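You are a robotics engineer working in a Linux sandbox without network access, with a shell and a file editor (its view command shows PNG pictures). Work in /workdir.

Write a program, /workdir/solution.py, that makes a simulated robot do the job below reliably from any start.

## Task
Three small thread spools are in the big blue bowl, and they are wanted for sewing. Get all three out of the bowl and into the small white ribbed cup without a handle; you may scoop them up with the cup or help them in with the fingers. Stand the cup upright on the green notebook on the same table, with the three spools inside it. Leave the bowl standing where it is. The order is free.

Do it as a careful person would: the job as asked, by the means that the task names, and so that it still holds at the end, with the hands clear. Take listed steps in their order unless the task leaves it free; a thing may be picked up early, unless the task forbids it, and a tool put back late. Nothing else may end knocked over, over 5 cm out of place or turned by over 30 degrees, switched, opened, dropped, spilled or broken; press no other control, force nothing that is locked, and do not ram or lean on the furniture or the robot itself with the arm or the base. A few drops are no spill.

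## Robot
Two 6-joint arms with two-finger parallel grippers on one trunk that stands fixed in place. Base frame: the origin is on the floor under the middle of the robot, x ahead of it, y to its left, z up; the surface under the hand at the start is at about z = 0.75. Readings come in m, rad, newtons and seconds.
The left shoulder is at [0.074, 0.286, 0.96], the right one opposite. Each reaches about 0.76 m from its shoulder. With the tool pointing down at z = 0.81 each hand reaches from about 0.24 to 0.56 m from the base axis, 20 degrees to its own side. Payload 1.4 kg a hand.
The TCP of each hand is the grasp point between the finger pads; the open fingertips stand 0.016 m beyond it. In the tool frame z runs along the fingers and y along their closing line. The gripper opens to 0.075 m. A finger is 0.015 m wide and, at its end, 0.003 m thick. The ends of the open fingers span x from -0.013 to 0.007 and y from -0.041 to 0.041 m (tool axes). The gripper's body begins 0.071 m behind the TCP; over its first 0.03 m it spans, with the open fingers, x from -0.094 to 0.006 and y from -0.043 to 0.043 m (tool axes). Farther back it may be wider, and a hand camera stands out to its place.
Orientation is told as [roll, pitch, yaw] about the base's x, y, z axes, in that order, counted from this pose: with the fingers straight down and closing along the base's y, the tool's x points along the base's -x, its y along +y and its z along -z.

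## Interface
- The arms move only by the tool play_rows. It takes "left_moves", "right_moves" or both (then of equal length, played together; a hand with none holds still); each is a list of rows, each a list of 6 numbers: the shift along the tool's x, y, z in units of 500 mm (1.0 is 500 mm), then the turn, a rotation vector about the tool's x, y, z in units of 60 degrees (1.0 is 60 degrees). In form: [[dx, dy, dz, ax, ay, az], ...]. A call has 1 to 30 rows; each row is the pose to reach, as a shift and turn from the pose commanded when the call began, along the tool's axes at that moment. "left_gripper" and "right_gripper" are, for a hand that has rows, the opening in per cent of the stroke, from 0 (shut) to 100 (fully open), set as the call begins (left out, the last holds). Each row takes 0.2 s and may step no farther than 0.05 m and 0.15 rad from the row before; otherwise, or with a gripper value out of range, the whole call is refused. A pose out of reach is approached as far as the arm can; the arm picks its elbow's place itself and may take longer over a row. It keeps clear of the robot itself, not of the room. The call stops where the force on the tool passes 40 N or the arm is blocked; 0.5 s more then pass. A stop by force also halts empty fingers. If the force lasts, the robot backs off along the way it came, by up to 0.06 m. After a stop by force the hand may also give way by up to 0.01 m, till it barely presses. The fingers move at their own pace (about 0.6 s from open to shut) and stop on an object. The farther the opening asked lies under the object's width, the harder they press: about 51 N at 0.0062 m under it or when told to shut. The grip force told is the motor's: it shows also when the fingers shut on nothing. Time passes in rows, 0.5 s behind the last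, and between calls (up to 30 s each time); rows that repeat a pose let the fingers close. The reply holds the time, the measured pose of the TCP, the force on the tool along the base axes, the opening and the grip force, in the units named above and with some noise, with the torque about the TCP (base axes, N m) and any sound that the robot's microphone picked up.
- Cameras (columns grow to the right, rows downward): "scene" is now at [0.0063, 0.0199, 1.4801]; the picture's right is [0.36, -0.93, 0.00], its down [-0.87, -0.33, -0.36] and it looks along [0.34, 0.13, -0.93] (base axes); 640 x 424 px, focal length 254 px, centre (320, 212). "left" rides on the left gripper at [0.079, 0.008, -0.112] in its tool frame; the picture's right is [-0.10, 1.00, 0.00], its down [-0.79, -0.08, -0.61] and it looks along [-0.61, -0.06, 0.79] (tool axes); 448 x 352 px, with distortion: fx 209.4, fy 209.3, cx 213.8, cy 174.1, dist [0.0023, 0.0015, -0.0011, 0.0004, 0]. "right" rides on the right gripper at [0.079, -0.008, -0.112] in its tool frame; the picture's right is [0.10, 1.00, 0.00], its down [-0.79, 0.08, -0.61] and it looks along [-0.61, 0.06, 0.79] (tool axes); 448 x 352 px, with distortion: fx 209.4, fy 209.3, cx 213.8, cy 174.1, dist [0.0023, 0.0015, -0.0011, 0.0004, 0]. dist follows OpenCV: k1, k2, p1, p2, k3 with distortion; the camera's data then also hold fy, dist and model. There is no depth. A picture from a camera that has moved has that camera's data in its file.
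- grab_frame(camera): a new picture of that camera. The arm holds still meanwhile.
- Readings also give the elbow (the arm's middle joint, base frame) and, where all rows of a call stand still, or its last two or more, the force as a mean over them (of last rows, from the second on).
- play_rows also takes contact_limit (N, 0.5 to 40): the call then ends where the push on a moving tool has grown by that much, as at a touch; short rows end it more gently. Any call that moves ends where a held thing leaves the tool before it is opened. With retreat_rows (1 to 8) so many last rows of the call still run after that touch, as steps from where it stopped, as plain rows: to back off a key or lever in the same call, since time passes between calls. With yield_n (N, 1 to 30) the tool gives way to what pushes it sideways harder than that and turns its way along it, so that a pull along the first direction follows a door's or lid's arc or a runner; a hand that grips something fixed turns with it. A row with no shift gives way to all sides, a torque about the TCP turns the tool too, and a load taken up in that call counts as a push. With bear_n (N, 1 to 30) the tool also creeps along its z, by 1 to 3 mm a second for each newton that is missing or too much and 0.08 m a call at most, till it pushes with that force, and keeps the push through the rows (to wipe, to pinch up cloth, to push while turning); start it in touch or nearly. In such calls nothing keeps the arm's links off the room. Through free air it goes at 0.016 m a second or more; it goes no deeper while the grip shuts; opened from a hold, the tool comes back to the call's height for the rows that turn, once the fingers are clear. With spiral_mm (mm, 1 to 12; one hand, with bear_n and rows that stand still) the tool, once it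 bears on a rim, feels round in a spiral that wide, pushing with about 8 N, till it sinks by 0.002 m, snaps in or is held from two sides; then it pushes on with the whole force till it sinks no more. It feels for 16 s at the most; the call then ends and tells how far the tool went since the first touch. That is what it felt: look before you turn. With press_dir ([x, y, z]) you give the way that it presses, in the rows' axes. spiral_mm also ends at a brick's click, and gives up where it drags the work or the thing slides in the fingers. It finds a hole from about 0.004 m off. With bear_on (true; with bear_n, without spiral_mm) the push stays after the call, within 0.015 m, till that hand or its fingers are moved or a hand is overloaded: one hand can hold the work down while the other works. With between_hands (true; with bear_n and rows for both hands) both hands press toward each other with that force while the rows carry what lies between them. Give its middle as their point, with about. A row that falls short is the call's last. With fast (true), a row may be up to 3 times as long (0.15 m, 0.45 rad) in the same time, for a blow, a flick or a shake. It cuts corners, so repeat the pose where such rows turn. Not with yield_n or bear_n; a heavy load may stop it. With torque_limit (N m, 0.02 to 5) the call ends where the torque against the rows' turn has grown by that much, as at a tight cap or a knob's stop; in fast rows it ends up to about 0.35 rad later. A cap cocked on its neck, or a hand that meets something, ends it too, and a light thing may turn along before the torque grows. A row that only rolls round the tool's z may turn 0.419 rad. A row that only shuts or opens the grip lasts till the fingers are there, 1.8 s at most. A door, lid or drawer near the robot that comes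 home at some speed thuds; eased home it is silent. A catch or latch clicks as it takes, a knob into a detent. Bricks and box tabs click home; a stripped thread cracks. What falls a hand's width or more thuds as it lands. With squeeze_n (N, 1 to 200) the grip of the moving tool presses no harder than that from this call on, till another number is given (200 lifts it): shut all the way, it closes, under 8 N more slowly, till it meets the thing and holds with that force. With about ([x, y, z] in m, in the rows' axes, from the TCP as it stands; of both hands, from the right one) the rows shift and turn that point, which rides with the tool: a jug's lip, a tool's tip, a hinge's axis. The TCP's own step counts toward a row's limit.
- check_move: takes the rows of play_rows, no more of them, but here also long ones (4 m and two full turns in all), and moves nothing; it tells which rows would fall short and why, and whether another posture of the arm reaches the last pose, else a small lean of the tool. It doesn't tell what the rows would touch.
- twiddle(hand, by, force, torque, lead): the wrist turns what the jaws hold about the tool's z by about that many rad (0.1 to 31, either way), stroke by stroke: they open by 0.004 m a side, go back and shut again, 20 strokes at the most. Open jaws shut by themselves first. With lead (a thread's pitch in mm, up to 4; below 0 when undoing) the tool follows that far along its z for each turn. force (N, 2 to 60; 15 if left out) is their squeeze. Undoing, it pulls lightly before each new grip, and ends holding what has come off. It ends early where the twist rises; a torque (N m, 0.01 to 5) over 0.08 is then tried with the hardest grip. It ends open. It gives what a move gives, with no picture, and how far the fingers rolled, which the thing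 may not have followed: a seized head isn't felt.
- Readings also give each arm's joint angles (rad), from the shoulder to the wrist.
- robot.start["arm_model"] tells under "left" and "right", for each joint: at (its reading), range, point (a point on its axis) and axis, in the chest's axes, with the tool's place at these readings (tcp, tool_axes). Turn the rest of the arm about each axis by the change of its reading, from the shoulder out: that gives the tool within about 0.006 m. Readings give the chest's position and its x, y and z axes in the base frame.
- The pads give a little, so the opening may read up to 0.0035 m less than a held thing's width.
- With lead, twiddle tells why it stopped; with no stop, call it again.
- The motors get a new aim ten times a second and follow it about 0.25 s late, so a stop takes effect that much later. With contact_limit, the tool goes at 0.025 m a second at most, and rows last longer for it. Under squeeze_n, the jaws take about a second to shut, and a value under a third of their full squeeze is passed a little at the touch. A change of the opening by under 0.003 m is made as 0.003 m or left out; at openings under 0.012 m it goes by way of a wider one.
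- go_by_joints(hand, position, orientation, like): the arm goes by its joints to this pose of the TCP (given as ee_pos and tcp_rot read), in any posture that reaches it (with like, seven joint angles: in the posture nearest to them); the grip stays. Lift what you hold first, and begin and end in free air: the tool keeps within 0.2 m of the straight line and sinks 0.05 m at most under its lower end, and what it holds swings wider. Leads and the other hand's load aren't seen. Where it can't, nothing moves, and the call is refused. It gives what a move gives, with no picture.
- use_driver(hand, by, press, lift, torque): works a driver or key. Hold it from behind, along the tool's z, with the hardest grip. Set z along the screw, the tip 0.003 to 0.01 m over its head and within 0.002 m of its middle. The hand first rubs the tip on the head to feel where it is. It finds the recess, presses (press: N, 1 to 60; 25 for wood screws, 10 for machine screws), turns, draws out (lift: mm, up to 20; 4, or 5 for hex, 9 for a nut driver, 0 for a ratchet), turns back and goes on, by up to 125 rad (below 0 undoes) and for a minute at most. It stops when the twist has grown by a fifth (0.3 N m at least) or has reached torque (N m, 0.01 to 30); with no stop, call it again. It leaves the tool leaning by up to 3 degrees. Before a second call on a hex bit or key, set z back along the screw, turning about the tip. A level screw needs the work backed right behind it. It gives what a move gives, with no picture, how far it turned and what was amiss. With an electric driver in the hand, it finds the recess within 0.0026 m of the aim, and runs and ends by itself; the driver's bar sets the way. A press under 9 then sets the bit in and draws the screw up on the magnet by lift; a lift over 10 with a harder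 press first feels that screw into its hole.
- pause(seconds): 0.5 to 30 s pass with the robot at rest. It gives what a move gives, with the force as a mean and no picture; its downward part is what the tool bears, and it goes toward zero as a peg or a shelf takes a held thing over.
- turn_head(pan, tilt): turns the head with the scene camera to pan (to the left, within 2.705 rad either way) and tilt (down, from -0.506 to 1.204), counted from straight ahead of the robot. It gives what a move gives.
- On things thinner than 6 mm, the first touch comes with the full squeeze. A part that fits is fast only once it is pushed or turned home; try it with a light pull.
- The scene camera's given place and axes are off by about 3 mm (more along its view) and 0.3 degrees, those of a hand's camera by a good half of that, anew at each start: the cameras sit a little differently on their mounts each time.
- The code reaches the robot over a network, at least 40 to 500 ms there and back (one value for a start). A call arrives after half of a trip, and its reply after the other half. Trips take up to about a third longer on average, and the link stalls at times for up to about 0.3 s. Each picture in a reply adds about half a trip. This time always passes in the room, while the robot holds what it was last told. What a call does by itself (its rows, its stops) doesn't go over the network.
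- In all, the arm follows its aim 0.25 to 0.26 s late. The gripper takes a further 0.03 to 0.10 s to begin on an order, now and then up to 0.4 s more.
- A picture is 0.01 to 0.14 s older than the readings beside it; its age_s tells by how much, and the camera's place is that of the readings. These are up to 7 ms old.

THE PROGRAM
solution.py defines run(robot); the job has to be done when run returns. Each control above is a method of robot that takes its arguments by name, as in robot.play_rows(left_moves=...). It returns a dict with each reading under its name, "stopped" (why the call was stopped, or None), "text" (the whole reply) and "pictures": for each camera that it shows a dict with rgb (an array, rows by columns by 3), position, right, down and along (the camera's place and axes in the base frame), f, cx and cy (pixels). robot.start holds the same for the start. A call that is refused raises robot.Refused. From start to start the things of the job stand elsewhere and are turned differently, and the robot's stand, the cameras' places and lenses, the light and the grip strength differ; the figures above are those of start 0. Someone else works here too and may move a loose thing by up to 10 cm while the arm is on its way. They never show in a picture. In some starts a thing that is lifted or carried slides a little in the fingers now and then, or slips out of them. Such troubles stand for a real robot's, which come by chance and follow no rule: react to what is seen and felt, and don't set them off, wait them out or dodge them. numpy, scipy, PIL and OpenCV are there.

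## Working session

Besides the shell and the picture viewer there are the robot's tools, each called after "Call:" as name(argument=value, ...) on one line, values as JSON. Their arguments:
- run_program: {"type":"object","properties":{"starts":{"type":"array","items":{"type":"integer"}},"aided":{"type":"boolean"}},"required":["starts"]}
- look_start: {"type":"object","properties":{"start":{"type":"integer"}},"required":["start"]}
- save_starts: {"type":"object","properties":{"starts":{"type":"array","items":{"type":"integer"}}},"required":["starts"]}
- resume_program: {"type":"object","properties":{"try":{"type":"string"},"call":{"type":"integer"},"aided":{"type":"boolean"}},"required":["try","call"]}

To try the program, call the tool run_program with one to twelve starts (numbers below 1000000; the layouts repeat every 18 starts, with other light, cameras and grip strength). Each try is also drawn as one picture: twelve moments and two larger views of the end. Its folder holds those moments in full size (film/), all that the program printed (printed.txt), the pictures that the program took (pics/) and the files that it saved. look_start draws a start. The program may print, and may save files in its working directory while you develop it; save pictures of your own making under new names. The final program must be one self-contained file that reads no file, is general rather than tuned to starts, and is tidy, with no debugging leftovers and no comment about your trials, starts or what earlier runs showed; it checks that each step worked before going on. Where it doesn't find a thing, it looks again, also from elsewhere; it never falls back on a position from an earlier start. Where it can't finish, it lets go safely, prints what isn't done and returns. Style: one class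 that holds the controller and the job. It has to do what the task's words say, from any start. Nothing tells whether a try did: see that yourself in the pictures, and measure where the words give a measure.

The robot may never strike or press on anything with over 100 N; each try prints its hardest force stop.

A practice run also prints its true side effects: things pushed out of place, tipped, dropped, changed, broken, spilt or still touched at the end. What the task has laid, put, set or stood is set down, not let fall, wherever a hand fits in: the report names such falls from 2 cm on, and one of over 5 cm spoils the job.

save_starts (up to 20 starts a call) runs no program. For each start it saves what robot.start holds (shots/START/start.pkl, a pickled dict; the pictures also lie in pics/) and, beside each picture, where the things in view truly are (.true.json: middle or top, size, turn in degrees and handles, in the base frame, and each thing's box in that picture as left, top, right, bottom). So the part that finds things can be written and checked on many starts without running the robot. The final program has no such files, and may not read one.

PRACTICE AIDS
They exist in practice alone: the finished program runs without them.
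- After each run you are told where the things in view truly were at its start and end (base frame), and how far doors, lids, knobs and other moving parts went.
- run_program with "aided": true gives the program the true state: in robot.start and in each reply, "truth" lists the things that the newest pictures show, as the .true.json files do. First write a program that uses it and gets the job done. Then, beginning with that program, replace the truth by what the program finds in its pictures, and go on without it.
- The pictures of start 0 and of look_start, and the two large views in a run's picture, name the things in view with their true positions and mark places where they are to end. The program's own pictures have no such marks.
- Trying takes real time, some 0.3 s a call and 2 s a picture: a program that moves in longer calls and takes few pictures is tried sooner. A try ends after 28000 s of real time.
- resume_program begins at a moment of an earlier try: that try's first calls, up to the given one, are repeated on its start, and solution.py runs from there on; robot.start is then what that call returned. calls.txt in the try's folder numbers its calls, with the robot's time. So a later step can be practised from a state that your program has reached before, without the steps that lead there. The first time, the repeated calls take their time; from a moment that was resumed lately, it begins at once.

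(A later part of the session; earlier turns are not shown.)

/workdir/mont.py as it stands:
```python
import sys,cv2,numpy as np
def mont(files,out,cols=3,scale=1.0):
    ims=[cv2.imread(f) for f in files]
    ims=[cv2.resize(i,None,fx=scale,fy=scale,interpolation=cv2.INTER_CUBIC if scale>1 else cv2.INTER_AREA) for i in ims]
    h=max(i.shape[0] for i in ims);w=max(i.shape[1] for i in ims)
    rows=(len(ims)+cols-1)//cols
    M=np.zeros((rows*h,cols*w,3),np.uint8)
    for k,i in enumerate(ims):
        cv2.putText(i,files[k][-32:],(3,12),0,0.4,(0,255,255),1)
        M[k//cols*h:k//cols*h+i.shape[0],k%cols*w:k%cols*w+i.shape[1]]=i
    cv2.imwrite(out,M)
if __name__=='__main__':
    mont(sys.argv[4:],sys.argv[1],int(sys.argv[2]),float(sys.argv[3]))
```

View /tmp/m1.png

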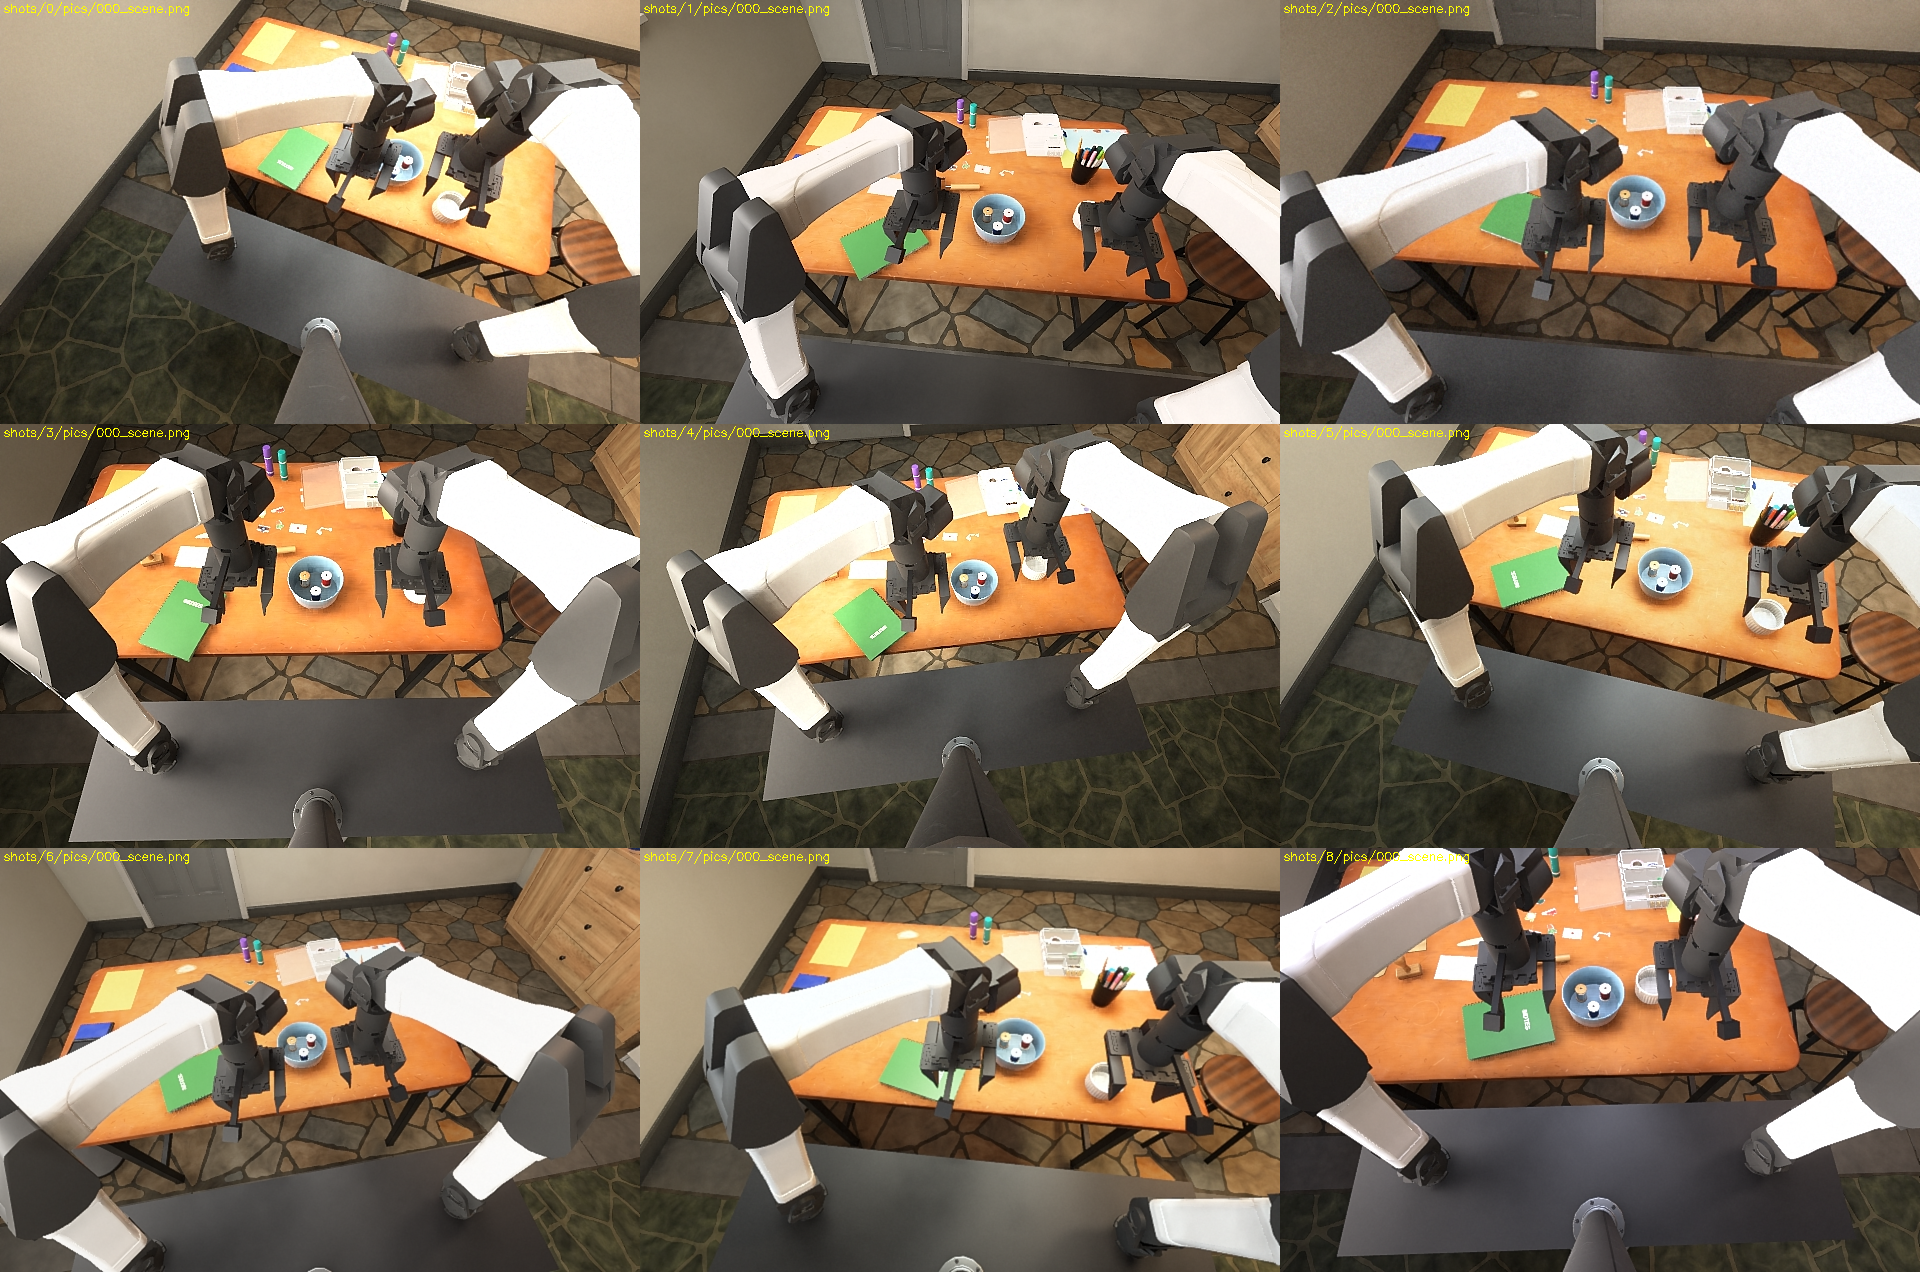

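View /tmp/m2.png

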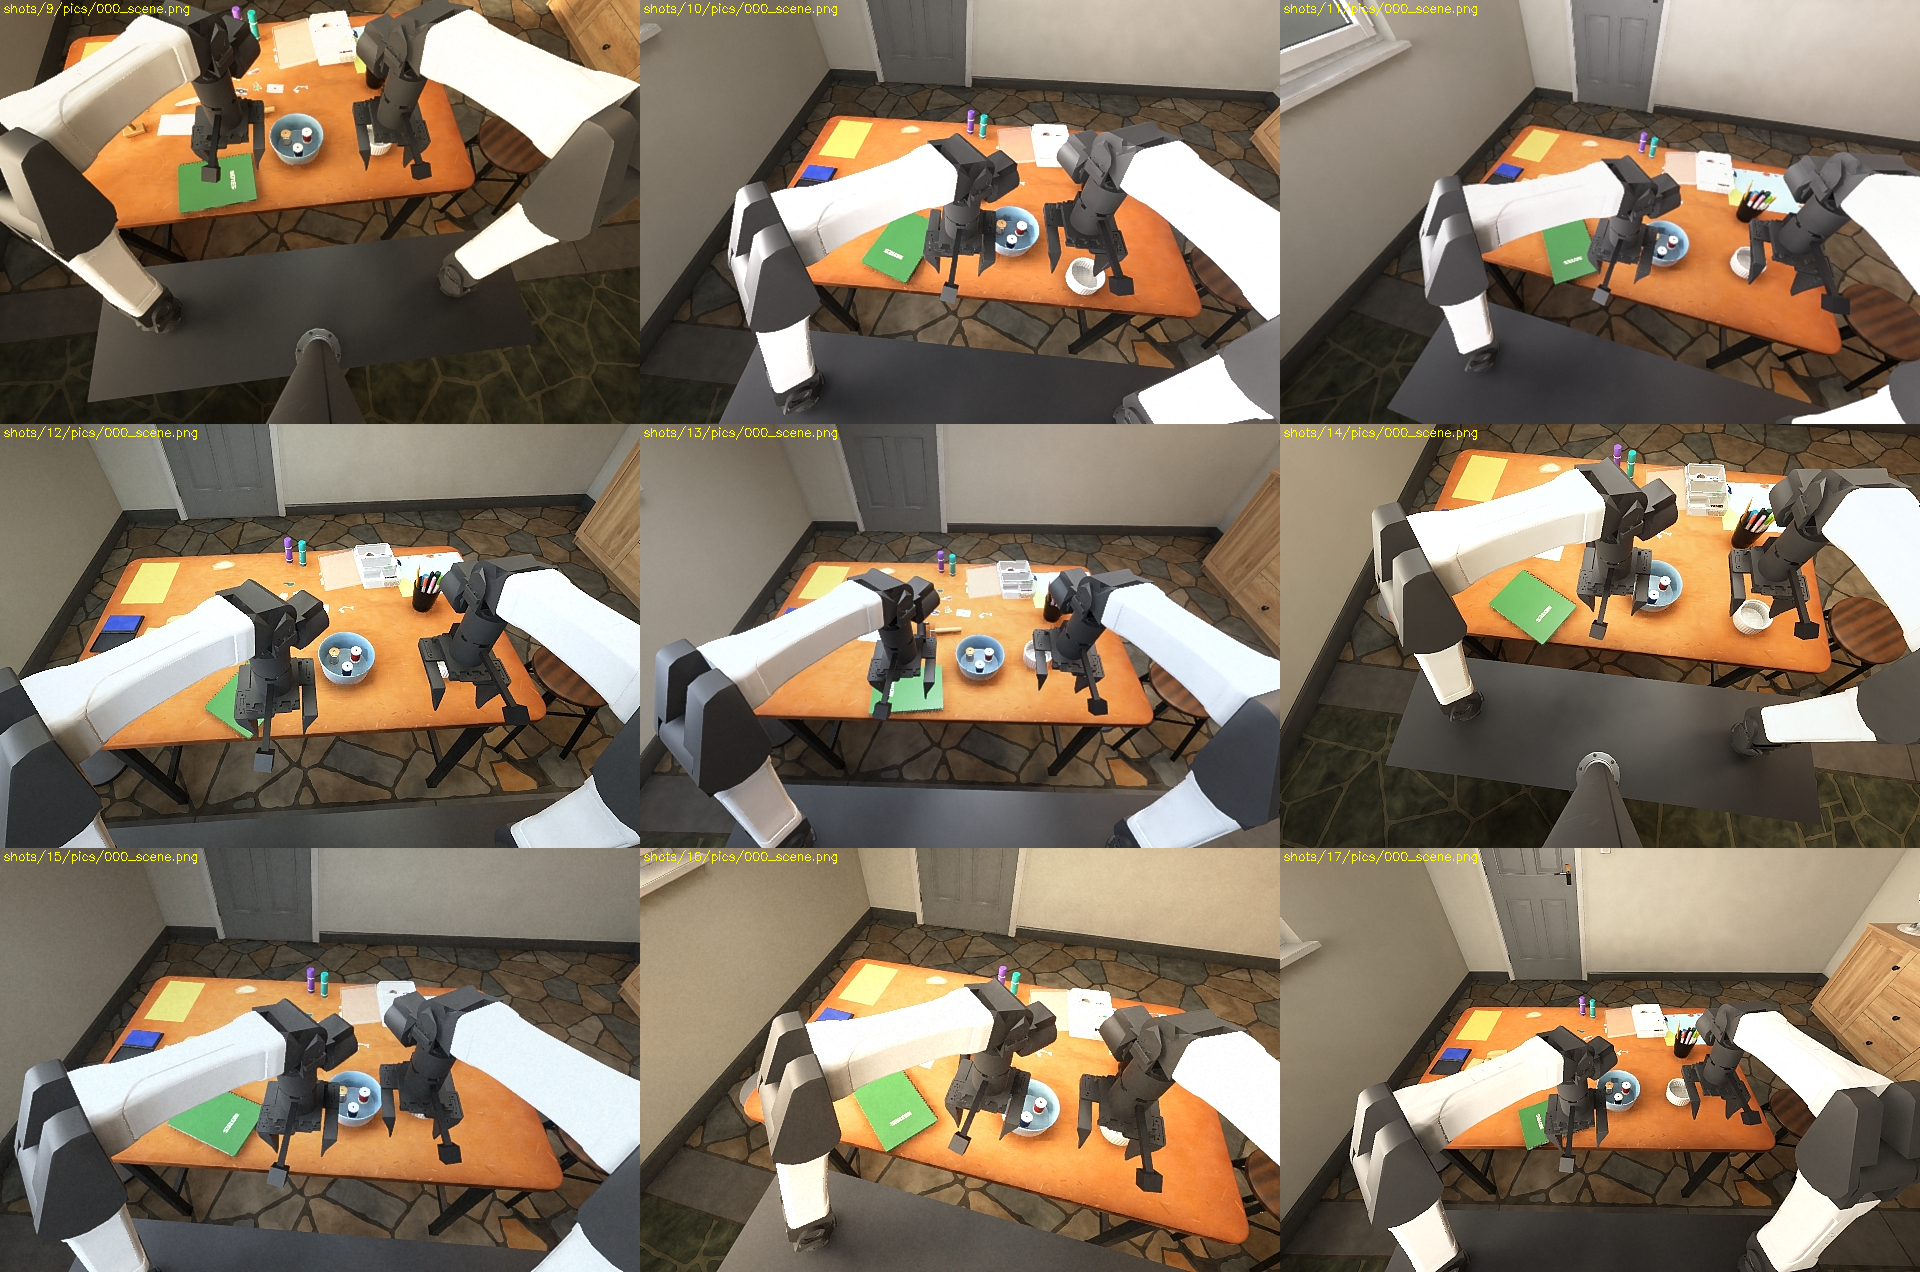

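```bash
cd /workdir; python3 - <<'E'
import cv2,json,numpy as np
tiles=[]
for name in ['washing bowl','sorting dish']:
  for i in [1,3,5,7,8,14]:
    for cam in ['scene','right','left']:
        t=json.load(open(f'shots/{i}/pics/000_{cam}.true.json'))
        im=cv2.imread(f'shots/{i}/pics/000_{cam}.png')
        b=[th.get('box') for th in t['things'] if th['name']==name]
        if not b or not b[0]: tiles.append(np.zeros((300,300,3),np.uint8));continue
        b=b[0];cx,cy=(b[0]+b[2])/2,(b[1]+b[3])/2
        c=cv2.getRectSubPix(im,(100,100),(cx,cy))
        tiles.append(cv2.resize(c,(300,300),interpolation=cv2.INTER_CUBIC))
M=np.vstack([np.hstack(tiles[k:k+6]) for k in range(0,36,6)])
cv2.imwrite('/tmp/m.png',M)
E
```

```text
(no output)
```

View /tmp/m.png

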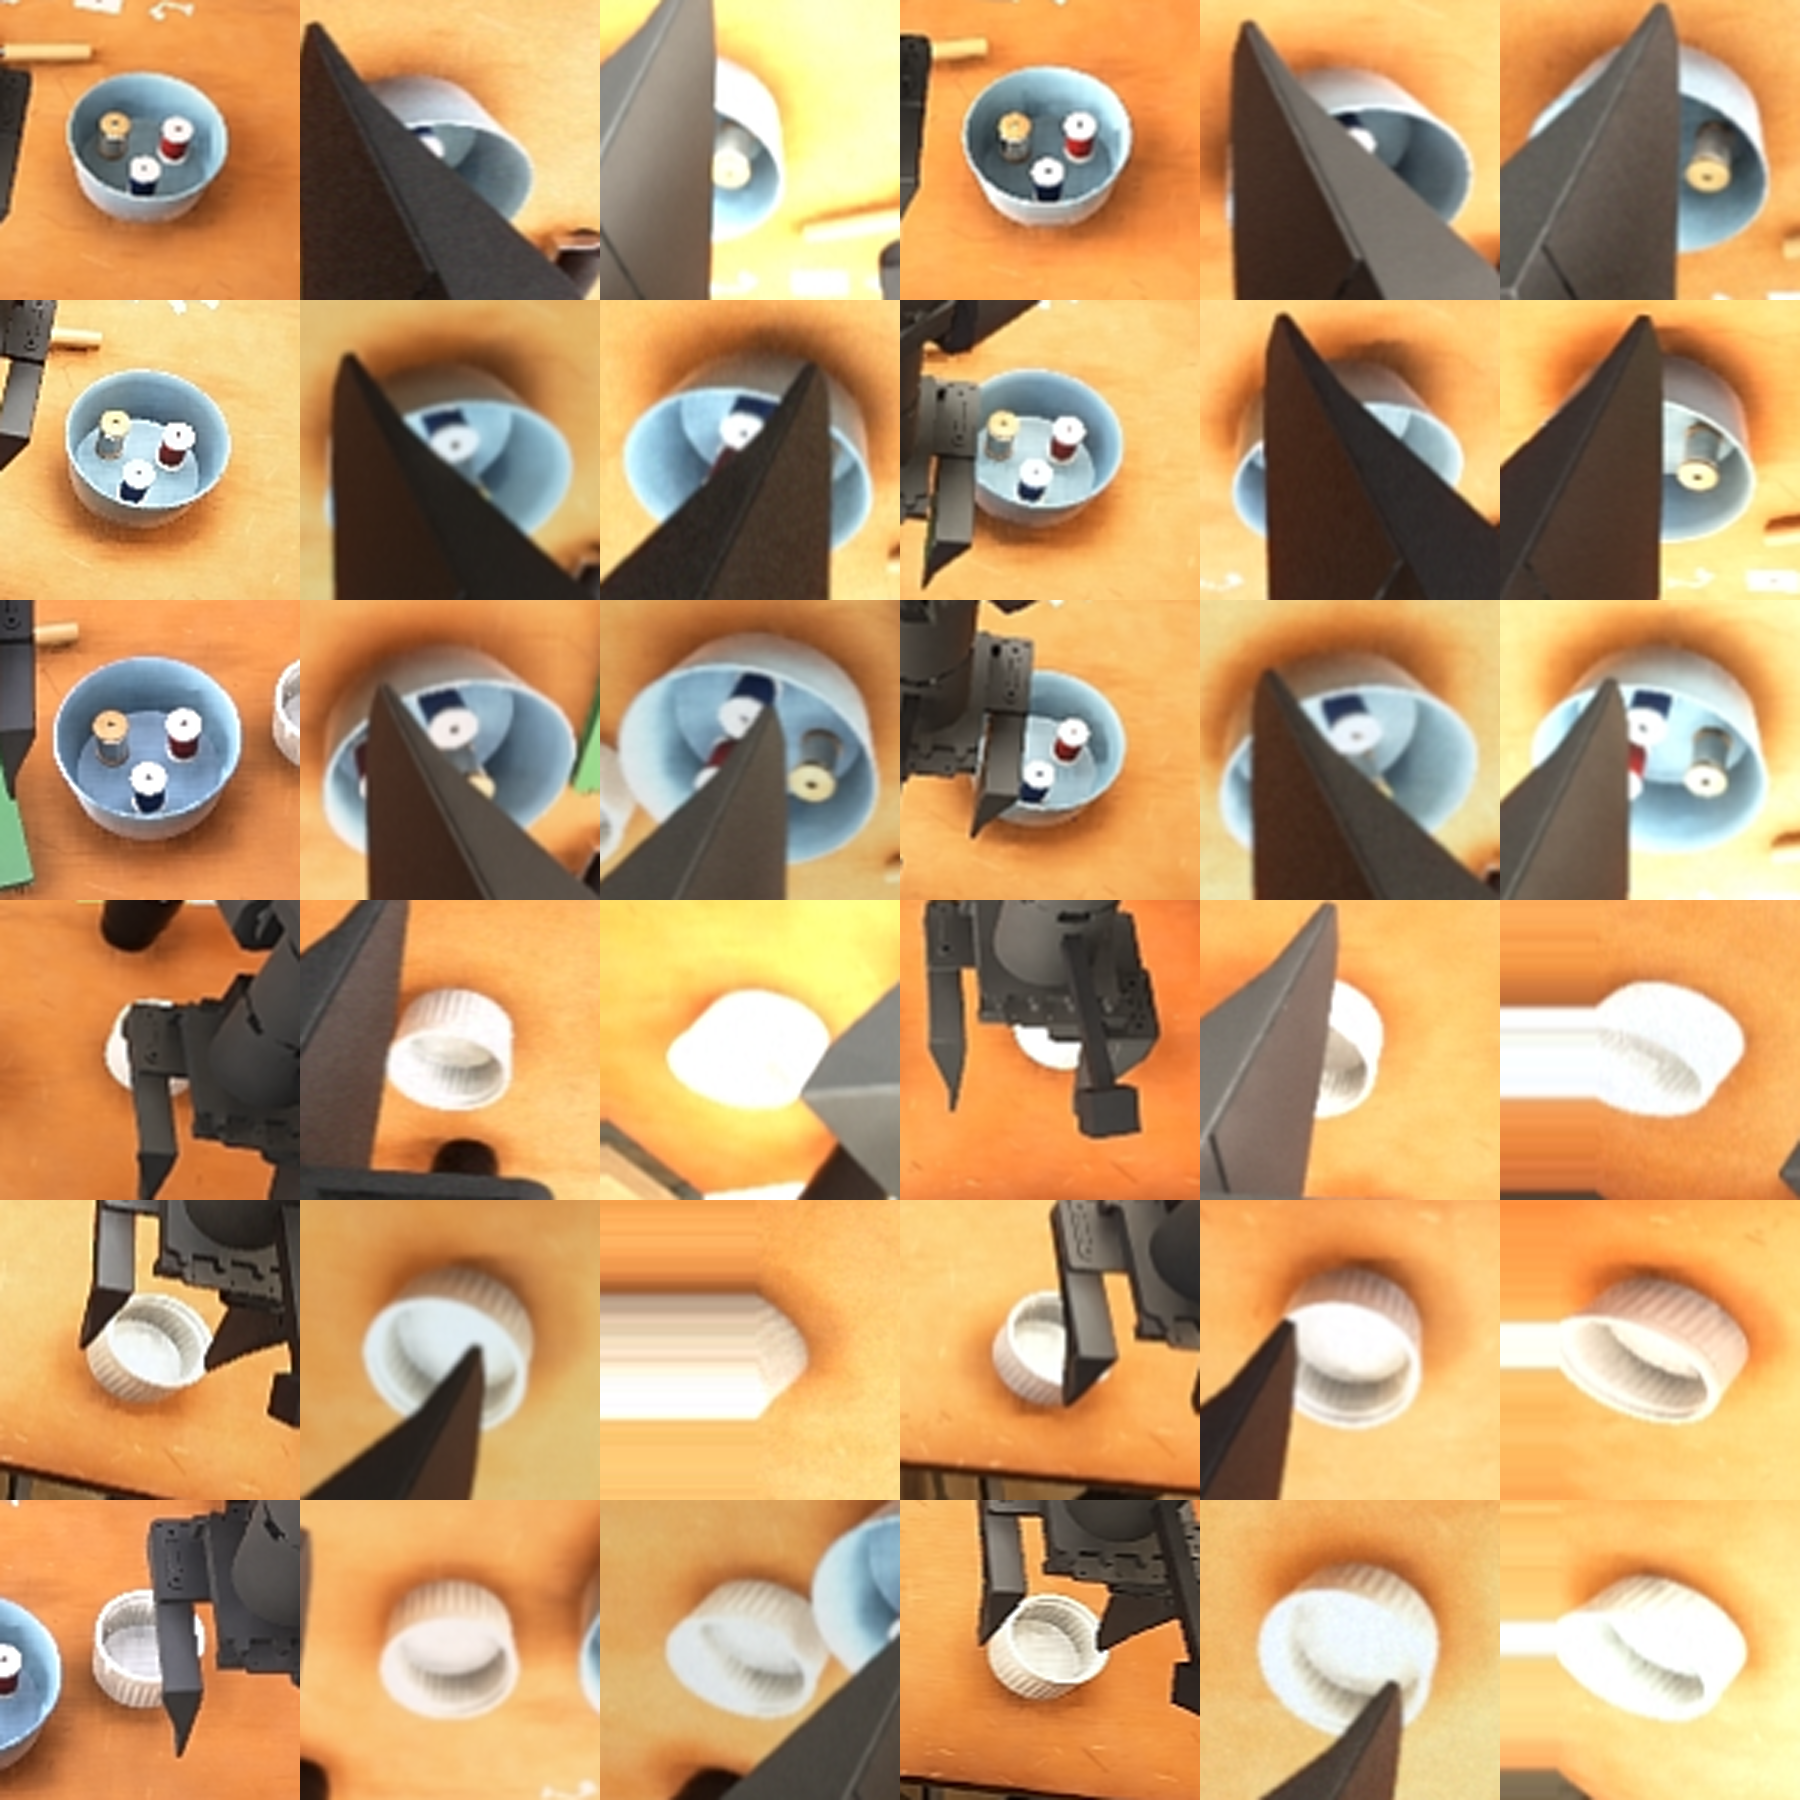

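```bash
cd /workdir; cat > kin.py <<'E'
import numpy as np, pickle
from scipy.spatial.transform import Rotation as Rot
R0=np.diag([-1.,1,-1])
def rotv(v): return Rot.from_rotvec(v).as_matrix()
def logr(R): return Rot.from_matrix(R).as_rotvec()
def rpy2R(r): return Rot.from_euler('xyz',r).as_matrix()@R0
def R2rpy(R): return Rot.from_matrix(R@R0).as_euler('xyz')
def tool(yaw,tilt,side=0.): return rotv([0,0,yaw])@rotv([side,0,0])@rotv([0,-tilt,0])@R0
class Arm:
    def __init__(s,start,hand):
        m=start['arm_model'][hand]; k=[0,1,3,4,5,6]
        c=np.array(start['chest position'])
        s.at=np.array(m['at'])[k]; s.rng=np.array(m['range'])[k]; s.pt=np.array(m['point'])[k]+c
        s.ax=np.array(m['axis'])[k]; s.ax/=np.linalg.norm(s.ax,axis=1)[:,None]
        s.p=np.array(m['tcp'])+c; s.R=Rot.from_matrix(np.array(m['tool_axes']).T).as_matrix()
    def fk(s,q,jac=False):
        R=np.eye(3);t=np.zeros(3);A=[];P=[]
        for i in range(6):
            A.append(R@s.ax[i]);P.append(R@s.pt[i]+t)
            Ri=rotv(s.ax[i]*(q[i]-s.at[i]))
            t=t+R@(s.pt[i]-Ri@s.pt[i]);R=R@Ri
        p=R@s.p+t
        if jac:
            A=np.array(A);P=np.array(P)
            return p,R@s.R,np.vstack([np.cross(A,p-P).T,A.T]),P
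        return p,R@s.R
    def ik(s,p,R,q=None):
        q=s.at.copy() if q is None else q.copy()
        for it in range(60):
            pp,RR,J,_=s.fk(q,True)
            e=np.r_[p-pp,0.2*logr(R@RR.T)];J[3:]*=0.2
            if np.linalg.norm(e)<2e-4: return q,True
            d=J.T@np.linalg.solve(J@J.T+1e-4*np.eye(6),e)
            d*=min(1,0.4/np.abs(d).max())
            q=np.clip(q+d,s.rng[:,0],s.rng[:,1])
        return q,False
if __name__=='__main__':
    st=pickle.load(open('shots/0/start.pkl','rb'))
    a=Arm(st,'right')
    s2=pickle.load(open('shots/5/start.pkl','rb'))
    q=np.array(s2['right_joint angles'])[[0,1,3,4,5,6]]
    p,R=a.fk(q);print(p,R2rpy(R),s2['right_ee_pos'],s2['right_tcp_rot'])
    for z in [0.79,0.88]:
      print('z',z)
      for rel in [0,30,60,90,110]:
        row=[]
        for tilt in [-30,-15,0,10,20,30,45]:
            best=0;q=None;lo=None
            for r in np.arange(0.2,0.8,0.01):
                qq,ok=a.ik(np.array([0.06+r,-0.3,z]),tool(np.radians(rel),np.radians(tilt)),q)
                if ok and qq[2]<2.75:
                    best=r;q=qq
                    lo=lo or r
                elif best: break
            row.append(f'{lo or 0:.2f}-{best:.2f}')
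        print(rel,row)
    for r in [.3,.35,.4,.45,.48]:
        print(r,a.ik(np.array([0.06+r,-0.3,0.79]),tool(0,0)))
E
python3 kin.py
```

```text
[ 0.3153361  -0.23682582  0.98698316] [ 6.93100259e-03 -8.60837248e-05 -2.07083444e-03] [0.3151, -0.2368, 0.9872] [0.007, 0.0, -0.002]
z 0.79
0 ['0.20-0.34', '0.20-0.42', '0.20-0.48', '0.20-0.52', '0.21-0.57', '0.26-0.61', '0.32-0.67']
30 ['0.20-0.36', '0.20-0.43', '0.20-0.49', '0.20-0.53', '0.20-0.56', '0.24-0.60', '0.30-0.65']
60 ['0.20-0.42', '0.20-0.47', '0.20-0.50', '0.20-0.53', '0.20-0.55', '0.20-0.57', '0.21-0.59']
90 ['0.20-0.51', '0.20-0.52', '0.20-0.53', '0.20-0.53', '0.20-0.53', '0.20-0.52', '0.24-0.51']
110 ['0.20-0.57', '0.20-0.56', '0.20-0.54', '0.20-0.53', '0.20-0.51', '0.00-0.00', '0.00-0.00']
z 0.88
0 ['0.20-0.28', '0.20-0.38', '0.20-0.46', '0.20-0.50', '0.20-0.55', '0.20-0.59', '0.27-0.66']
30 ['0.20-0.31', '0.20-0.39', '0.20-0.46', '0.20-0.50', '0.20-0.54', '0.20-0.58', '0.23-0.64']
60 ['0.20-0.38', '0.20-0.44', '0.20-0.48', '0.20-0.50', '0.20-0.53', '0.20-0.55', '0.20-0.58']
90 ['0.20-0.49', '0.20-0.50', '0.20-0.50', '0.20-0.50', '0.20-0.50', '0.20-0.49', '0.24-0.47']
110 ['0.20-0.55', '0.20-0.54', '0.20-0.52', '0.20-0.50', '0.20-0.47', '0.00-0.00', '0.00-0.00']
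0.3 (array([-3.69564249e-05,  5.09184768e-01,  1.98904017e+00,  6.43099324e-01,
        1.57074937e+00, -1.28809117e-04]), True)
0.35 (array([-1.30962605e-04,  6.62737078e-01,  1.72564033e+00,  7.53029769e-01,
        1.57076825e+00, -2.00578233e-04]), True)
0.4 (array([-1.11428553e-04,  8.33106051e-01,  1.41651904e+00,  8.91692811e-01,
        1.57076577e+00, -1.83118965e-04]), True)
0.45 (array([-8.37814381e-05,  1.05012585e+00,  1.00469945e+00,  1.08660211e+00,
        1.57076506e+00, -1.59158866e-04]), True)
0.48 (array([-7.56399566e-05,  1.26308594e+00,  5.85650573e-01,  1.29241692e+00,
        1.57076505e+00, -1.51106962e-04]), True)
```

```bash
cd /workdir; cat > devlib.py <<'E'
import numpy as np, pickle
from scipy.spatial.transform import Rotation as Rot
np.set_printoptions(precision=4,suppress=True,linewidth=160)
R0=np.diag([-1.,1,-1])
def rotv(v): return Rot.from_rotvec(v).as_matrix()
def logr(R): return Rot.from_matrix(R).as_rotvec()
def rpy2R(r): return Rot.from_euler('xyz',r).as_matrix()@R0
def R2rpy(R): return Rot.from_matrix(R@R0).as_euler('xyz')
def tool(yaw,tilt,side=0.): return rotv([0,0,yaw])@rotv([side,0,0])@rotv([0,-tilt,0])@R0
BASE={'left':np.array([0.06,0.3]),'right':np.array([0.06,-0.3])}
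def az(h,p): d=np.array(p[:2])-BASE[h]; return np.arctan2(d[1],d[0])
class Dev:
    def __init__(s,robot):
        s.r=robot; s.st=robot.start; s.log=[]; s.truth=robot.start.get('truth')
        s.cmd={h:s.pose(h) for h in BASE}
    def pose(s,h): return np.array(s.st[h+'_ee_pos']),rpy2R(s.st[h+'_tcp_rot'])
    def take(s,rep,tag):
        s.st={**s.st,**rep}
        if rep.get('truth'): s.truth=rep['truth']
        s.log.append((tag,rep)); 
        if rep['stopped']: print('STOP',tag,rep['stopped'])
        return rep
    def things(s,name):
        t=s.truth['things'] if isinstance(s.truth,dict) else s.truth
        return [a for a in t if a['name']==name]
    def rows(s,h,p,R,n=None,step=0.04):
        p0,Rc=s.cmd[h]
        d=Rc.T@(p-p0); w=logr(Rc.T@R)
        n=n or max(1,int(np.ceil(max(np.linalg.norm(d)/step,np.linalg.norm(w)/0.12))))
        return [list(map(float,np.r_[d*k/n/0.5,w*k/n/(np.pi/3)])) for k in range(1,n+1)]
    def move(s,h,p,R,grip=None,hold=0,step=0.04,tag='move',**kw):
        p=np.array(p,float)
        rows=s.rows(h,p,R,step=step); rows+=[rows[-1]]*hold
        kw[h+'_moves']=rows
        if grip is not None: kw[h+'_gripper']=grip
        rep=s.take(s.r.play_rows(**kw),tag); s.cmd[h]=(p,R)
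        pm,Rm=s.pose(h)
        print(tag,h,'t',rep['time'],'cmd',p,'err mm',np.round((pm-p)*1000,1),'deg',np.round(np.degrees(logr(Rm@R.T)),1),'F',rep[h+'_ft_force'],'w',rep[h+'_gripper_width'],rep[h+'_finger_force'],list(rep.get('pictures',{})))
        if rep['stopped']: s.cmd[h]=(pm,Rm)
        return rep
    def grab(s,c,tag=None): return s.take(s.r.grab_frame(camera=c),tag or 'grab '+c)
    def save(s): pickle.dump(s.log,open('log.pkl','wb'))
E
cat > e1.py <<'E'
def run(robot):
    d=Dev(robot)
    print(d.truth)
    try:
        bowl=np.array(d.things('washing bowl')[0]['centre']); cup=np.array(d.things('sorting dish')[0]['centre'])
        rep=d.move('left',[0.2,0.52,1.0],tool(1.0,0))
        print(rep['text']); print(rep.keys())
        d.move('right',[0.2,-0.52,1.0],tool(-1.0,0))
        rep=d.take(robot.turn_head(pan=0.0,tilt=1.0),'head'); print(rep['text'],list(rep['pictures']))
        d.grab('scene')
        h='right'
        for tgt,zs in ((cup,(0.95,0.88,0.84)),(bowl,(0.95,0.88,0.85))):
            y=az(h,tgt); u=np.array([np.cos(y),np.sin(y),0])
            for tilt in (0.,0.45):
                for z in zs:
                    r=np.linalg.norm(tgt[:2]-BASE[h])
                    back=max(0,r-(0.42-0.3*(z-0.79)+tilt*0.25))
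                    p=np.r_[tgt[:2],z]-u*back
                    d.move(h,p,tool(y,tilt))
                    d.grab(h)
            d.move(h,np.r_[p[:2],0.95]-u*0.05,tool(y,0.45))
        # small step behaviour
        p,R=d.cmd[h]; p=p+[0,0,-0.06]
        d.move(h,p,R)
        for ax in range(3):
            for sgn in (1,-1):
                for k in range(4):
                    p=p+sgn*0.002*np.eye(3)[ax]
                    d.move(h,p,R,tag='small')
        d.move(h,p,R,grip=40,hold=2); d.grab(h)
        d.move(h,p,R,grip=0,hold=2); d.grab(h)
        d.grab('scene')
    finally:
        d.save()
E
cat devlib.py e1.py > solution.py
```

```text
(no output)
```

Call:
run_program(starts=[0], aided=true)

```text
start 0: the program ran to its end; ended at 47 s after 60 calls; force stops 0; side effects: none; picture: runs/002_start0/film.png
truly, at the start (base frame, m): thread spool middle [0.52, -0.08, 0.775], turned 90.0 degrees; sorting dish middle [0.417, -0.238, 0.773], turned 96.0 degrees; thread spool middle [0.52, -0.02, 0.775], turned 90.0 degrees; thread spool middle [0.47, -0.05, 0.775], turned 90.0 degrees; notebook middle [0.427, 0.272, 0.756], turned 79.0 degrees; washing bowl middle [0.5, -0.05, 0.781], turned 90.0 degrees; rubber roller middle [0.634, 0.084, 0.762], turned 98.0 degrees; roller drum middle [0.625, 0.15, 0.766], turned to 0.6 degrees (shut 0.0, open 360.0); felt pen cap middle [0.681, -0.315, 0.888], turned -141.0 degrees; felt pen cap middle [0.681, -0.334, 0.894], turned -91.0 degrees
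truly, at the end (base frame, m): thread spool middle [0.52, -0.08, 0.775], turned 90.0 degrees; sorting dish middle [0.417, -0.238, 0.773], turned 96.0 degrees; thread spool middle [0.52, -0.02, 0.775], turned 90.0 degrees; thread spool middle [0.47, -0.05, 0.775], turned 90.0 degrees; notebook middle [0.427, 0.272, 0.756], turned 79.0 degrees; washing bowl middle [0.5, -0.05, 0.781], turned 90.0 degrees; rubber roller middle [0.634, 0.084, 0.762], turned 98.0 degrees; roller drum middle [0.625, 0.15, 0.766], turned to 0.6 degrees (shut 0.0, open 360.0); lamp cut-out middle [0.726, -0.076, 0.75], its own corners [[0.736, -0.103, 0.75], [0.739, -0.071, 0.75], [0.708, -0.064, 0.75], [0.721, -0.1, 0.75]], 100% lying open; envelope cut-out middle [0.735, 0.004, 0.75], its own corners [[0.748, -0.023, 0.75], [0.755, 0.028, 0.751], [0.722, 0.033, 0.751], [0.715, -0.019, 0.75]], 100% lying open; felt pen cap middle [0.681, -0.315, 0.888], turned -141.0 degrees; felt pen cap middle [0.681, -0.334, 0.894], turned -91.0 degrees; plant cut-out middle [0.749, 0.065, 0.75], its own corners [[0.77, 0.066, 0.75], [0.766, 0.077, 0.75], [0.733, 0.073, 0.751], [0.741, 0.048, 0.75]], 100% lying open; camera cut-out middle [0.734, 0.115, 0.75], its own corners [[0.742, 0.093, 0.75], [0.751, 0.13, 0.751], [0.729, 0.136, 0.751], [0.72, 0.099, 0.75]], 100% lying open; permanent marker cap middle [0.72, -0.324, 0.877], turned 90.0 degrees; felt pen cap middle [0.692, -0.351, 0.886], turned -41.0 degrees
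truly, parts that move: roller drum turns from 0 (shut) to 360 (open) degrees: 0.6 at the start, 0.6 to 0.6 on the way, 0.6 at the end
err mm [ 1.  -0.2 -1.7] deg [-0.3  0.3 -0. ] F [3.9, 1.7, 0.2] w 0.075 0.0 []
small right t 31.5 cmd [ 0.4565 -0.0747  0.89  ] err mm [ 0.9 -0.6 -3.8] deg [-0.4  0.5 -0. ] F [8.6, 3.3, 1.1] w 0.075 0.1 []
small right t 32.3 cmd [ 0.4565 -0.0727  0.89  ] err mm [-0.2 -2.4 -5. ] deg [-0.5  0.7 -0. ] F [2.7, 0.6, -0.5] w 0.075 0.0 []
small right t 33.0 cmd [ 0.4565 -0.0707  0.89  ] err mm [-0.8 -3.1 -4.8] deg [-0.4  0.7  0. ] F [4.3, 1.9, -1.8] w 0.075 0.0 []
small right t 33.8 cmd [ 0.4565 -0.0687  0.89  ] err mm [-1.2 -3.6 -4.7] deg [-0.4  0.7  0. ] F [-4.7, -3.7, -2.1] w 0.075 0.1 []
small right t 34.5 cmd [ 0.4565 -0.0667  0.89  ] err mm [-0.4 -2.1 -2. ] deg [-0.   0.5  0.1] F [2.4, 0.3, -1.2] w 0.075 0.1 []
small right t 35.3 cmd [ 0.4565 -0.0687  0.89  ] err mm [-0.1 -0.6 -2.1] deg [0.  0.4 0. ] F [-0.1, 0.1, -0.8] w 0.075 0.1 []
small right t 36.1 cmd [ 0.4565 -0.0707  0.89  ] err mm [ 0.2  0.9 -1.8] deg [0.  0.4 0. ] F [0.9, 1.9, -0.2] w 0.075 0.0 []
small right t 36.8 cmd [ 0.4565 -0.0727  0.89  ] err mm [-0.6  1.1 -3. ] deg [-0.1  0.6 -0.1] F [6.5, 4.1, 0.6] w 0.075 0.0 []
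small right t 37.6 cmd [ 0.4565 -0.0747  0.89  ] err mm [-0.5  1.5 -4. ] deg [-0.2  0.6 -0.2] F [3.6, 3.2, 0.9] w 0.075 0.2 []
small right t 38.3 cmd [ 0.4565 -0.0747  0.892 ] err mm [-0.4  1.7 -5.3] deg [-0.2  0.5 -0.2] F [2.3, 2.5, -0.7] w 0.075 0.1 []
small right t 39.1 cmd [ 0.4565 -0.0747  0.894 ] err mm [-0.5  1.5 -6.2] deg [-0.2  0.5 -0.2] F [1.9, 2.3, -1.7] w 0.075 0.1 []
small right t 39.8 cmd [ 0.4565 -0.0747  0.896 ] err mm [-1.5  1.  -7.2] deg [-0.2  0.6 -0.2] F [1.4, 1.2, -2.4] w 0.075 0.1 []
small right t 40.6 cmd [ 0.4565 -0.0747  0.898 ] err mm [-2.9  0.4 -9.3] deg [-0.4  1.  -0. ] F [-4.2, -2.5, -3.6] w 0.075 0.0 []
small right t 41.3 cmd [ 0.4565 -0.0747  0.896 ] err mm [-2.3  0.6 -6.2] deg [-0.4  0.9 -0.2] F [0.9, 0.9, -0.7] w 0.075 0.0 []
small right t 42.1 cmd [ 0.4565 -0.0747  0.894 ] err mm [-2.   0.5 -4.3] deg [-0.4  0.9 -0.2] F [0.8, 2.2, -0.3] w 0.075 0.0 []
small right t 42.8 cmd [ 0.4565 -0.0747  0.892 ] err mm [-0.7  1.3 -1.7] deg [-0.2  0.5 -0.2] F [2.6, 2.1, 0.4] w 0.075 0.1 []
small right t 43.6 cmd [ 0.4565 -0.0747  0.89  ] err mm [-0.5  1.3 -0.9] deg [-0.2  0.5 -0.2] F [2.8, 1.7, 0.2] w 0.075 0.0 []
move right t 45.1 cmd [ 0.4565 -0.0747  0.89  ] err mm [-1.   1.  -1.4] deg [-0.3  0.5 -0.1] F [2.8, 2.7, 0.7] w 0.0302 0.1 []
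move right t 46.6 cmd [ 0.4565 -0.0747  0.89  ] err mm [-1.   1.  -1.4] deg [-0.3  0.5 -0.1] F [2.5, 2.2, 0.4] w 0.0 35.8 []
```

```bash
cd /workdir; ls runs/002_start0 runs/002_start0/pics | head -60; cut -c1-220 runs/002_start0/printed.txt | head -75; python3 mont.py /tmp/m.png 4 1 $(ls runs/002_start0/pics/*right.png)
```

```text
runs/002_start0:
calls.txt
film
film.png
log.pkl
pics
printed.txt
solution.py

runs/002_start0/pics:
000_left.json
000_left.png
000_right.json
000_right.png
000_scene.json
000_scene.png
005_scene.json
005_scene.png
007_right.json
007_right.png
009_right.json
009_right.png
011_right.json
011_right.png
014_right.json
014_right.png
016_right.json
016_right.png
018_right.json
018_right.png
022_right.json
022_right.png
024_right.json
024_right.png
026_right.json
026_right.png
028_right.json
028_right.png
030_right.json
030_right.png
033_right.json
033_right.png
065_right.json
065_right.png
067_right.json
067_right.png
068_scene.json
068_scene.png
[{'name': 'thread spool', 'centre': [0.52, -0.08, 0.775], 'size': [0.028, 0.028, 0.043], 'yaw': 90.0, 'tilt': 0, 'foot_top_z': [0.754, 0.797]}, {'name': 'sorting dish', 'centre': [0.417, -0.238, 0.773], 'size': [0.09, 0.
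move left t 2.9 cmd [0.2  0.52 1.  ] err mm [-1.7 -0.1 -1.4] deg [0.  0.3 0.1] F [0.9, 1.4, -0.5] w 0.075 0.0 []
time: 2.9
left_ee_pos: [0.1983, 0.5199, 0.9986]
left_tcp_rot: [0.005, 0.003, 1.002]
left_ft_force: [0.9, 1.4, -0.5]
left_ft_torque: [-0.05, 0.02, -0.07]
left_gripper_width: 0.075
left_finger_force: 0.0
left_joint angles: [-1.005, 0.126, 0.0, 1.62, 1.4, 1.576, -0.003]
left_elbow: [0.088, 0.3451, 1.2221]
right_ee_pos: [0.2997, -0.143, 1.0124]
right_tcp_rot: [0.004, 0.007, 0.004]
right_ft_force: [0.1, -0.1, -0.5]
right_ft_torque: [0.01, -0.01, -0.02]
right_gripper_width: 0.075
right_finger_force: 0.0
right_joint angles: [0.503, 0.211, 0.0, 1.463, 1.471, 1.564, 0.499]
right_elbow: [0.1259, -0.264, 1.218]
left joints allow a turn about the tool's z of: [2.094, -2.094]
chest position: [0.0002, 0.0001, 0.9599]
chest axes: [[1.0, 0.0, 0.0], [0.0, 1.0, 0.0], [0.0, 0.0, 1.0]]
head pan, tilt: [0.365, 1.201]
dict_keys(['stopped', 'text', 'time', 'left_ee_pos', 'left_tcp_rot', 'left_ft_force', 'left_ft_torque', 'left_gripper_width', 'left_finger_force', 'left_joint angles', 'left_elbow', 'right_ee_pos', 'right_tcp_rot', 'righ
move right t 5.5 cmd [ 0.2  -0.52  1.  ] err mm [-3.5  2.4 -1.2] deg [ 0.1  0.2 -0.2] F [-2.5, 4.5, -4.7] w 0.075 0.0 []
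time: 6.8
left_ee_pos: [0.1984, 0.5201, 0.9985]
left_tcp_rot: [0.005, 0.002, 1.002]
left_ft_force: [0.6, -1.3, -0.7]
left_ft_torque: [0.01, 0.04, 0.03]
left_gripper_width: 0.075
left_finger_force: 0.0
left_joint angles: [-1.005, 0.126, 0.0, 1.62, 1.4, 1.576, -0.003]
left_elbow: [0.088, 0.3451, 1.2221]
right_ee_pos: [0.1964, -0.5183, 0.999]
right_tcp_rot: [-0.004, 0.002, -1.003]
right_ft_force: [-2.4, 3.2, -1.4]
right_ft_torque: [-0.03, 0.01, 0.01]
right_gripper_width: 0.075
right_finger_force: 0.1
right_joint angles: [-1.009, 0.113, 0.0, 1.63, 1.4, 1.574, -0.005]
right_elbow: [0.087, -0.342, 1.222]
chest position: [0.0002, 0.0001, 0.9599]
chest axes: [[1.0, 0.0, 0.0], [0.0, 1.0, 0.0], [0.0, 0.0, 1.0]]
head pan, tilt: [0.0, 1.0] []
move right t 9.4 cmd [ 0.417 -0.238  0.95 ] err mm [ 0.  -0.8  0.8] deg [ 0.2 -0.4 -0.7] F [-8.7, -2.3, -3.8] w 0.075 0.1 []
move right t 10.4 cmd [ 0.417 -0.238  0.88 ] err mm [ 1.9 -0.8  3.9] deg [ 0.2 -0.8 -0.3] F [1.6, 0.9, 2.1] w 0.075 0.0 []
move right t 11.5 cmd [ 0.417 -0.238  0.84 ] err mm [ 1.8 -0.1  4.6] deg [ 0.2 -0.7 -0.2] F [2.3, -0.1, 2.6] w 0.075 0.1 []
move right t 12.9 cmd [ 0.417 -0.238  0.95 ] err mm [ 1.1 -0.5 -1.5] deg [-0.   0.2 -0.2] F [4.1, 1.1, 0.9] w 0.075 0.1 []
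move right t 13.9 cmd [ 0.417 -0.238  0.88 ] err mm [2.5 0.3 4.1] deg [ 0.1 -0.6 -0.1] F [0.8, -0.9, 3.4] w 0.075 0.0 []
move right t 15.0 cmd [ 0.417 -0.238  0.84 ] err mm [ 1.5 -1.   4.7] deg [ 0.1 -0.5 -0.2] F [0.7, 0.3, 1.8] w 0.075 0.0 []
move right t 16.4 cmd [ 0.3677 -0.2466  0.95  ] err mm [-1.1 -1.3 -5.2] deg [-0.1  0.4 -0.1] F [-1.4, -1.2, -3.2] w 0.075 0.1 []
move right t 18.2 cmd [ 0.3834 -0.1162  0.95  ] err mm [-0.8 -1.2  2.8] deg [-0.2 -0.4 -0.3] F [-8.1, -5.6, -3.0] w 0.075 0.0 []
move right t 19.2 cmd [ 0.4017 -0.1059  0.88  ] err mm [ 1.7 -0.2  5.9] deg [ 0.1 -0.7 -0.4] F [-3.3, -1.4, 1.6] w 0.075 0.2 []
move right t 20.0 cmd [ 0.4095 -0.1014  0.85  ] err mm [0.7 0.6 4.5] deg [ 0.  -0.6 -0.3] F [1.8, 0.8, 1.7] w 0.075 0.1 []
move right t 21.4 cmd [ 0.4813 -0.0607  0.95  ] err mm [-1.7 -2.9 -9.3] deg [-0.9  1.6 -0.2] F [-2.7, -1.3, -2.6] w 0.075 0.0 []
move right t 22.5 cmd [ 0.4995 -0.0503  0.88  ] err mm [1.5 0.8 5. ] deg [ 0.3 -0.4 -0.2] F [3.3, 1.3, 2.7] w 0.075 0.1 []
move right t 23.3 cmd [ 0.5  -0.05  0.85] err mm [1.6 1.7 6.8] deg [ 0.3 -0.5 -0.1] F [0.4, 0.7, 3.8] w 0.075 0.1 []
move right t 24.5 cmd [ 0.4565 -0.0747  0.95  ] err mm [-0.2 -0.8 -7. ] deg [-0.3  0.5 -0.2] F [3.0, 0.8, -1.1] w 0.075 0.1 []
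move right t 25.5 cmd [ 0.4565 -0.0747  0.89  ] err mm [2.1 0.8 7.9] deg [ 0.4 -0.7 -0.1] F [-3.2, -2.3, 2.3] w 0.075 0.0 []
small right t 26.2 cmd [ 0.4585 -0.0747  0.89  ] err mm [-0.4  0.4  4.4] deg [ 0.1 -0.2 -0.2] F [-2.0, -1.5, 0.6] w 0.075 0.2 []
small right t 27.0 cmd [ 0.4605 -0.0747  0.89  ] err mm [-2.2 -0.4  1.5] deg [-0.   0.  -0.3] F [-5.6, -3.1, -0.5] w 0.075 0.2 []
small right t 27.7 cmd [ 0.4625 -0.0747  0.89  ] err mm [-1.1  0.5  2.5] deg [ 0.1 -0.2 -0.2] F [-4.4, -1.1, 0.0] w 0.075 0.0 []
small right t 28.5 cmd [ 0.4645 -0.0747  0.89  ] err mm [-1.   0.2  1.6] deg [ 0.  -0.3 -0.3] F [-6.1, -3.5, -2.1] w 0.075 0.0 []
small right t 29.2 cmd [ 0.4625 -0.0747  0.89  ] err mm [0.9 0.4 1.8] deg [ 0.1 -0.3 -0.3] F [0.6, 0.3, 0.3] w 0.075 0.0 []
small right t 30.0 cmd [ 0.4605 -0.0747  0.89  ] err mm [2.3 1.1 1.5] deg [ 0.1 -0.2 -0.1] F [3.6, 0.8, 1.1] w 0.075 0.0 []
small right t 30.8 cmd [ 0.4585 -0.0747  0.89  ] err mm [ 1.  -0.2 -1.7] deg [-0.3  0.3 -0. ] F [3.9, 1.7, 0.2] w 0.075 0.0 []
small right t 31.5 cmd [ 0.4565 -0.0747  0.89  ] err mm [ 0.9 -0.6 -3.8] deg [-0.4  0.5 -0. ] F [8.6, 3.3, 1.1] w 0.075 0.1 []
small right t 32.3 cmd [ 0.4565 -0.0727  0.89  ] err mm [-0.2 -2.4 -5. ] deg [-0.5  0.7 -0. ] F [2.7, 0.6, -0.5] w 0.075 0.0 []
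small right t 33.0 cmd [ 0.4565 -0.0707  0.89  ] err mm [-0.8 -3.1 -4.8] deg [-0.4  0.7  0. ] F [4.3, 1.9, -1.8] w 0.075 0.0 []
small right t 33.8 cmd [ 0.4565 -0.0687  0.89  ] err mm [-1.2 -3.6 -4.7] deg [-0.4  0.7  0. ] F [-4.7, -3.7, -2.1] w 0.075 0.1 []
small right t 34.5 cmd [ 0.4565 -0.0667  0.89  ] err mm [-0.4 -2.1 -2. ] deg [-0.   0.5  0.1] F [2.4, 0.3, -1.2] w 0.075 0.1 []
small right t 35.3 cmd [ 0.4565 -0.0687  0.89  ] err mm [-0.1 -0.6 -2.1] deg [0.  0.4 0. ] F [-0.1, 0.1, -0.8] w 0.075 0.1 []
small right t 36.1 cmd [ 0.4565 -0.0707  0.89  ] err mm [ 0.2  0.9 -1.8] deg [0.  0.4 0. ] F [0.9, 1.9, -0.2] w 0.075 0.0 []
small right t 36.8 cmd [ 0.4565 -0.0727  0.89  ] err mm [-0.6  1.1 -3. ] deg [-0.1  0.6 -0.1] F [6.5, 4.1, 0.6] w 0.075 0.0 []
```

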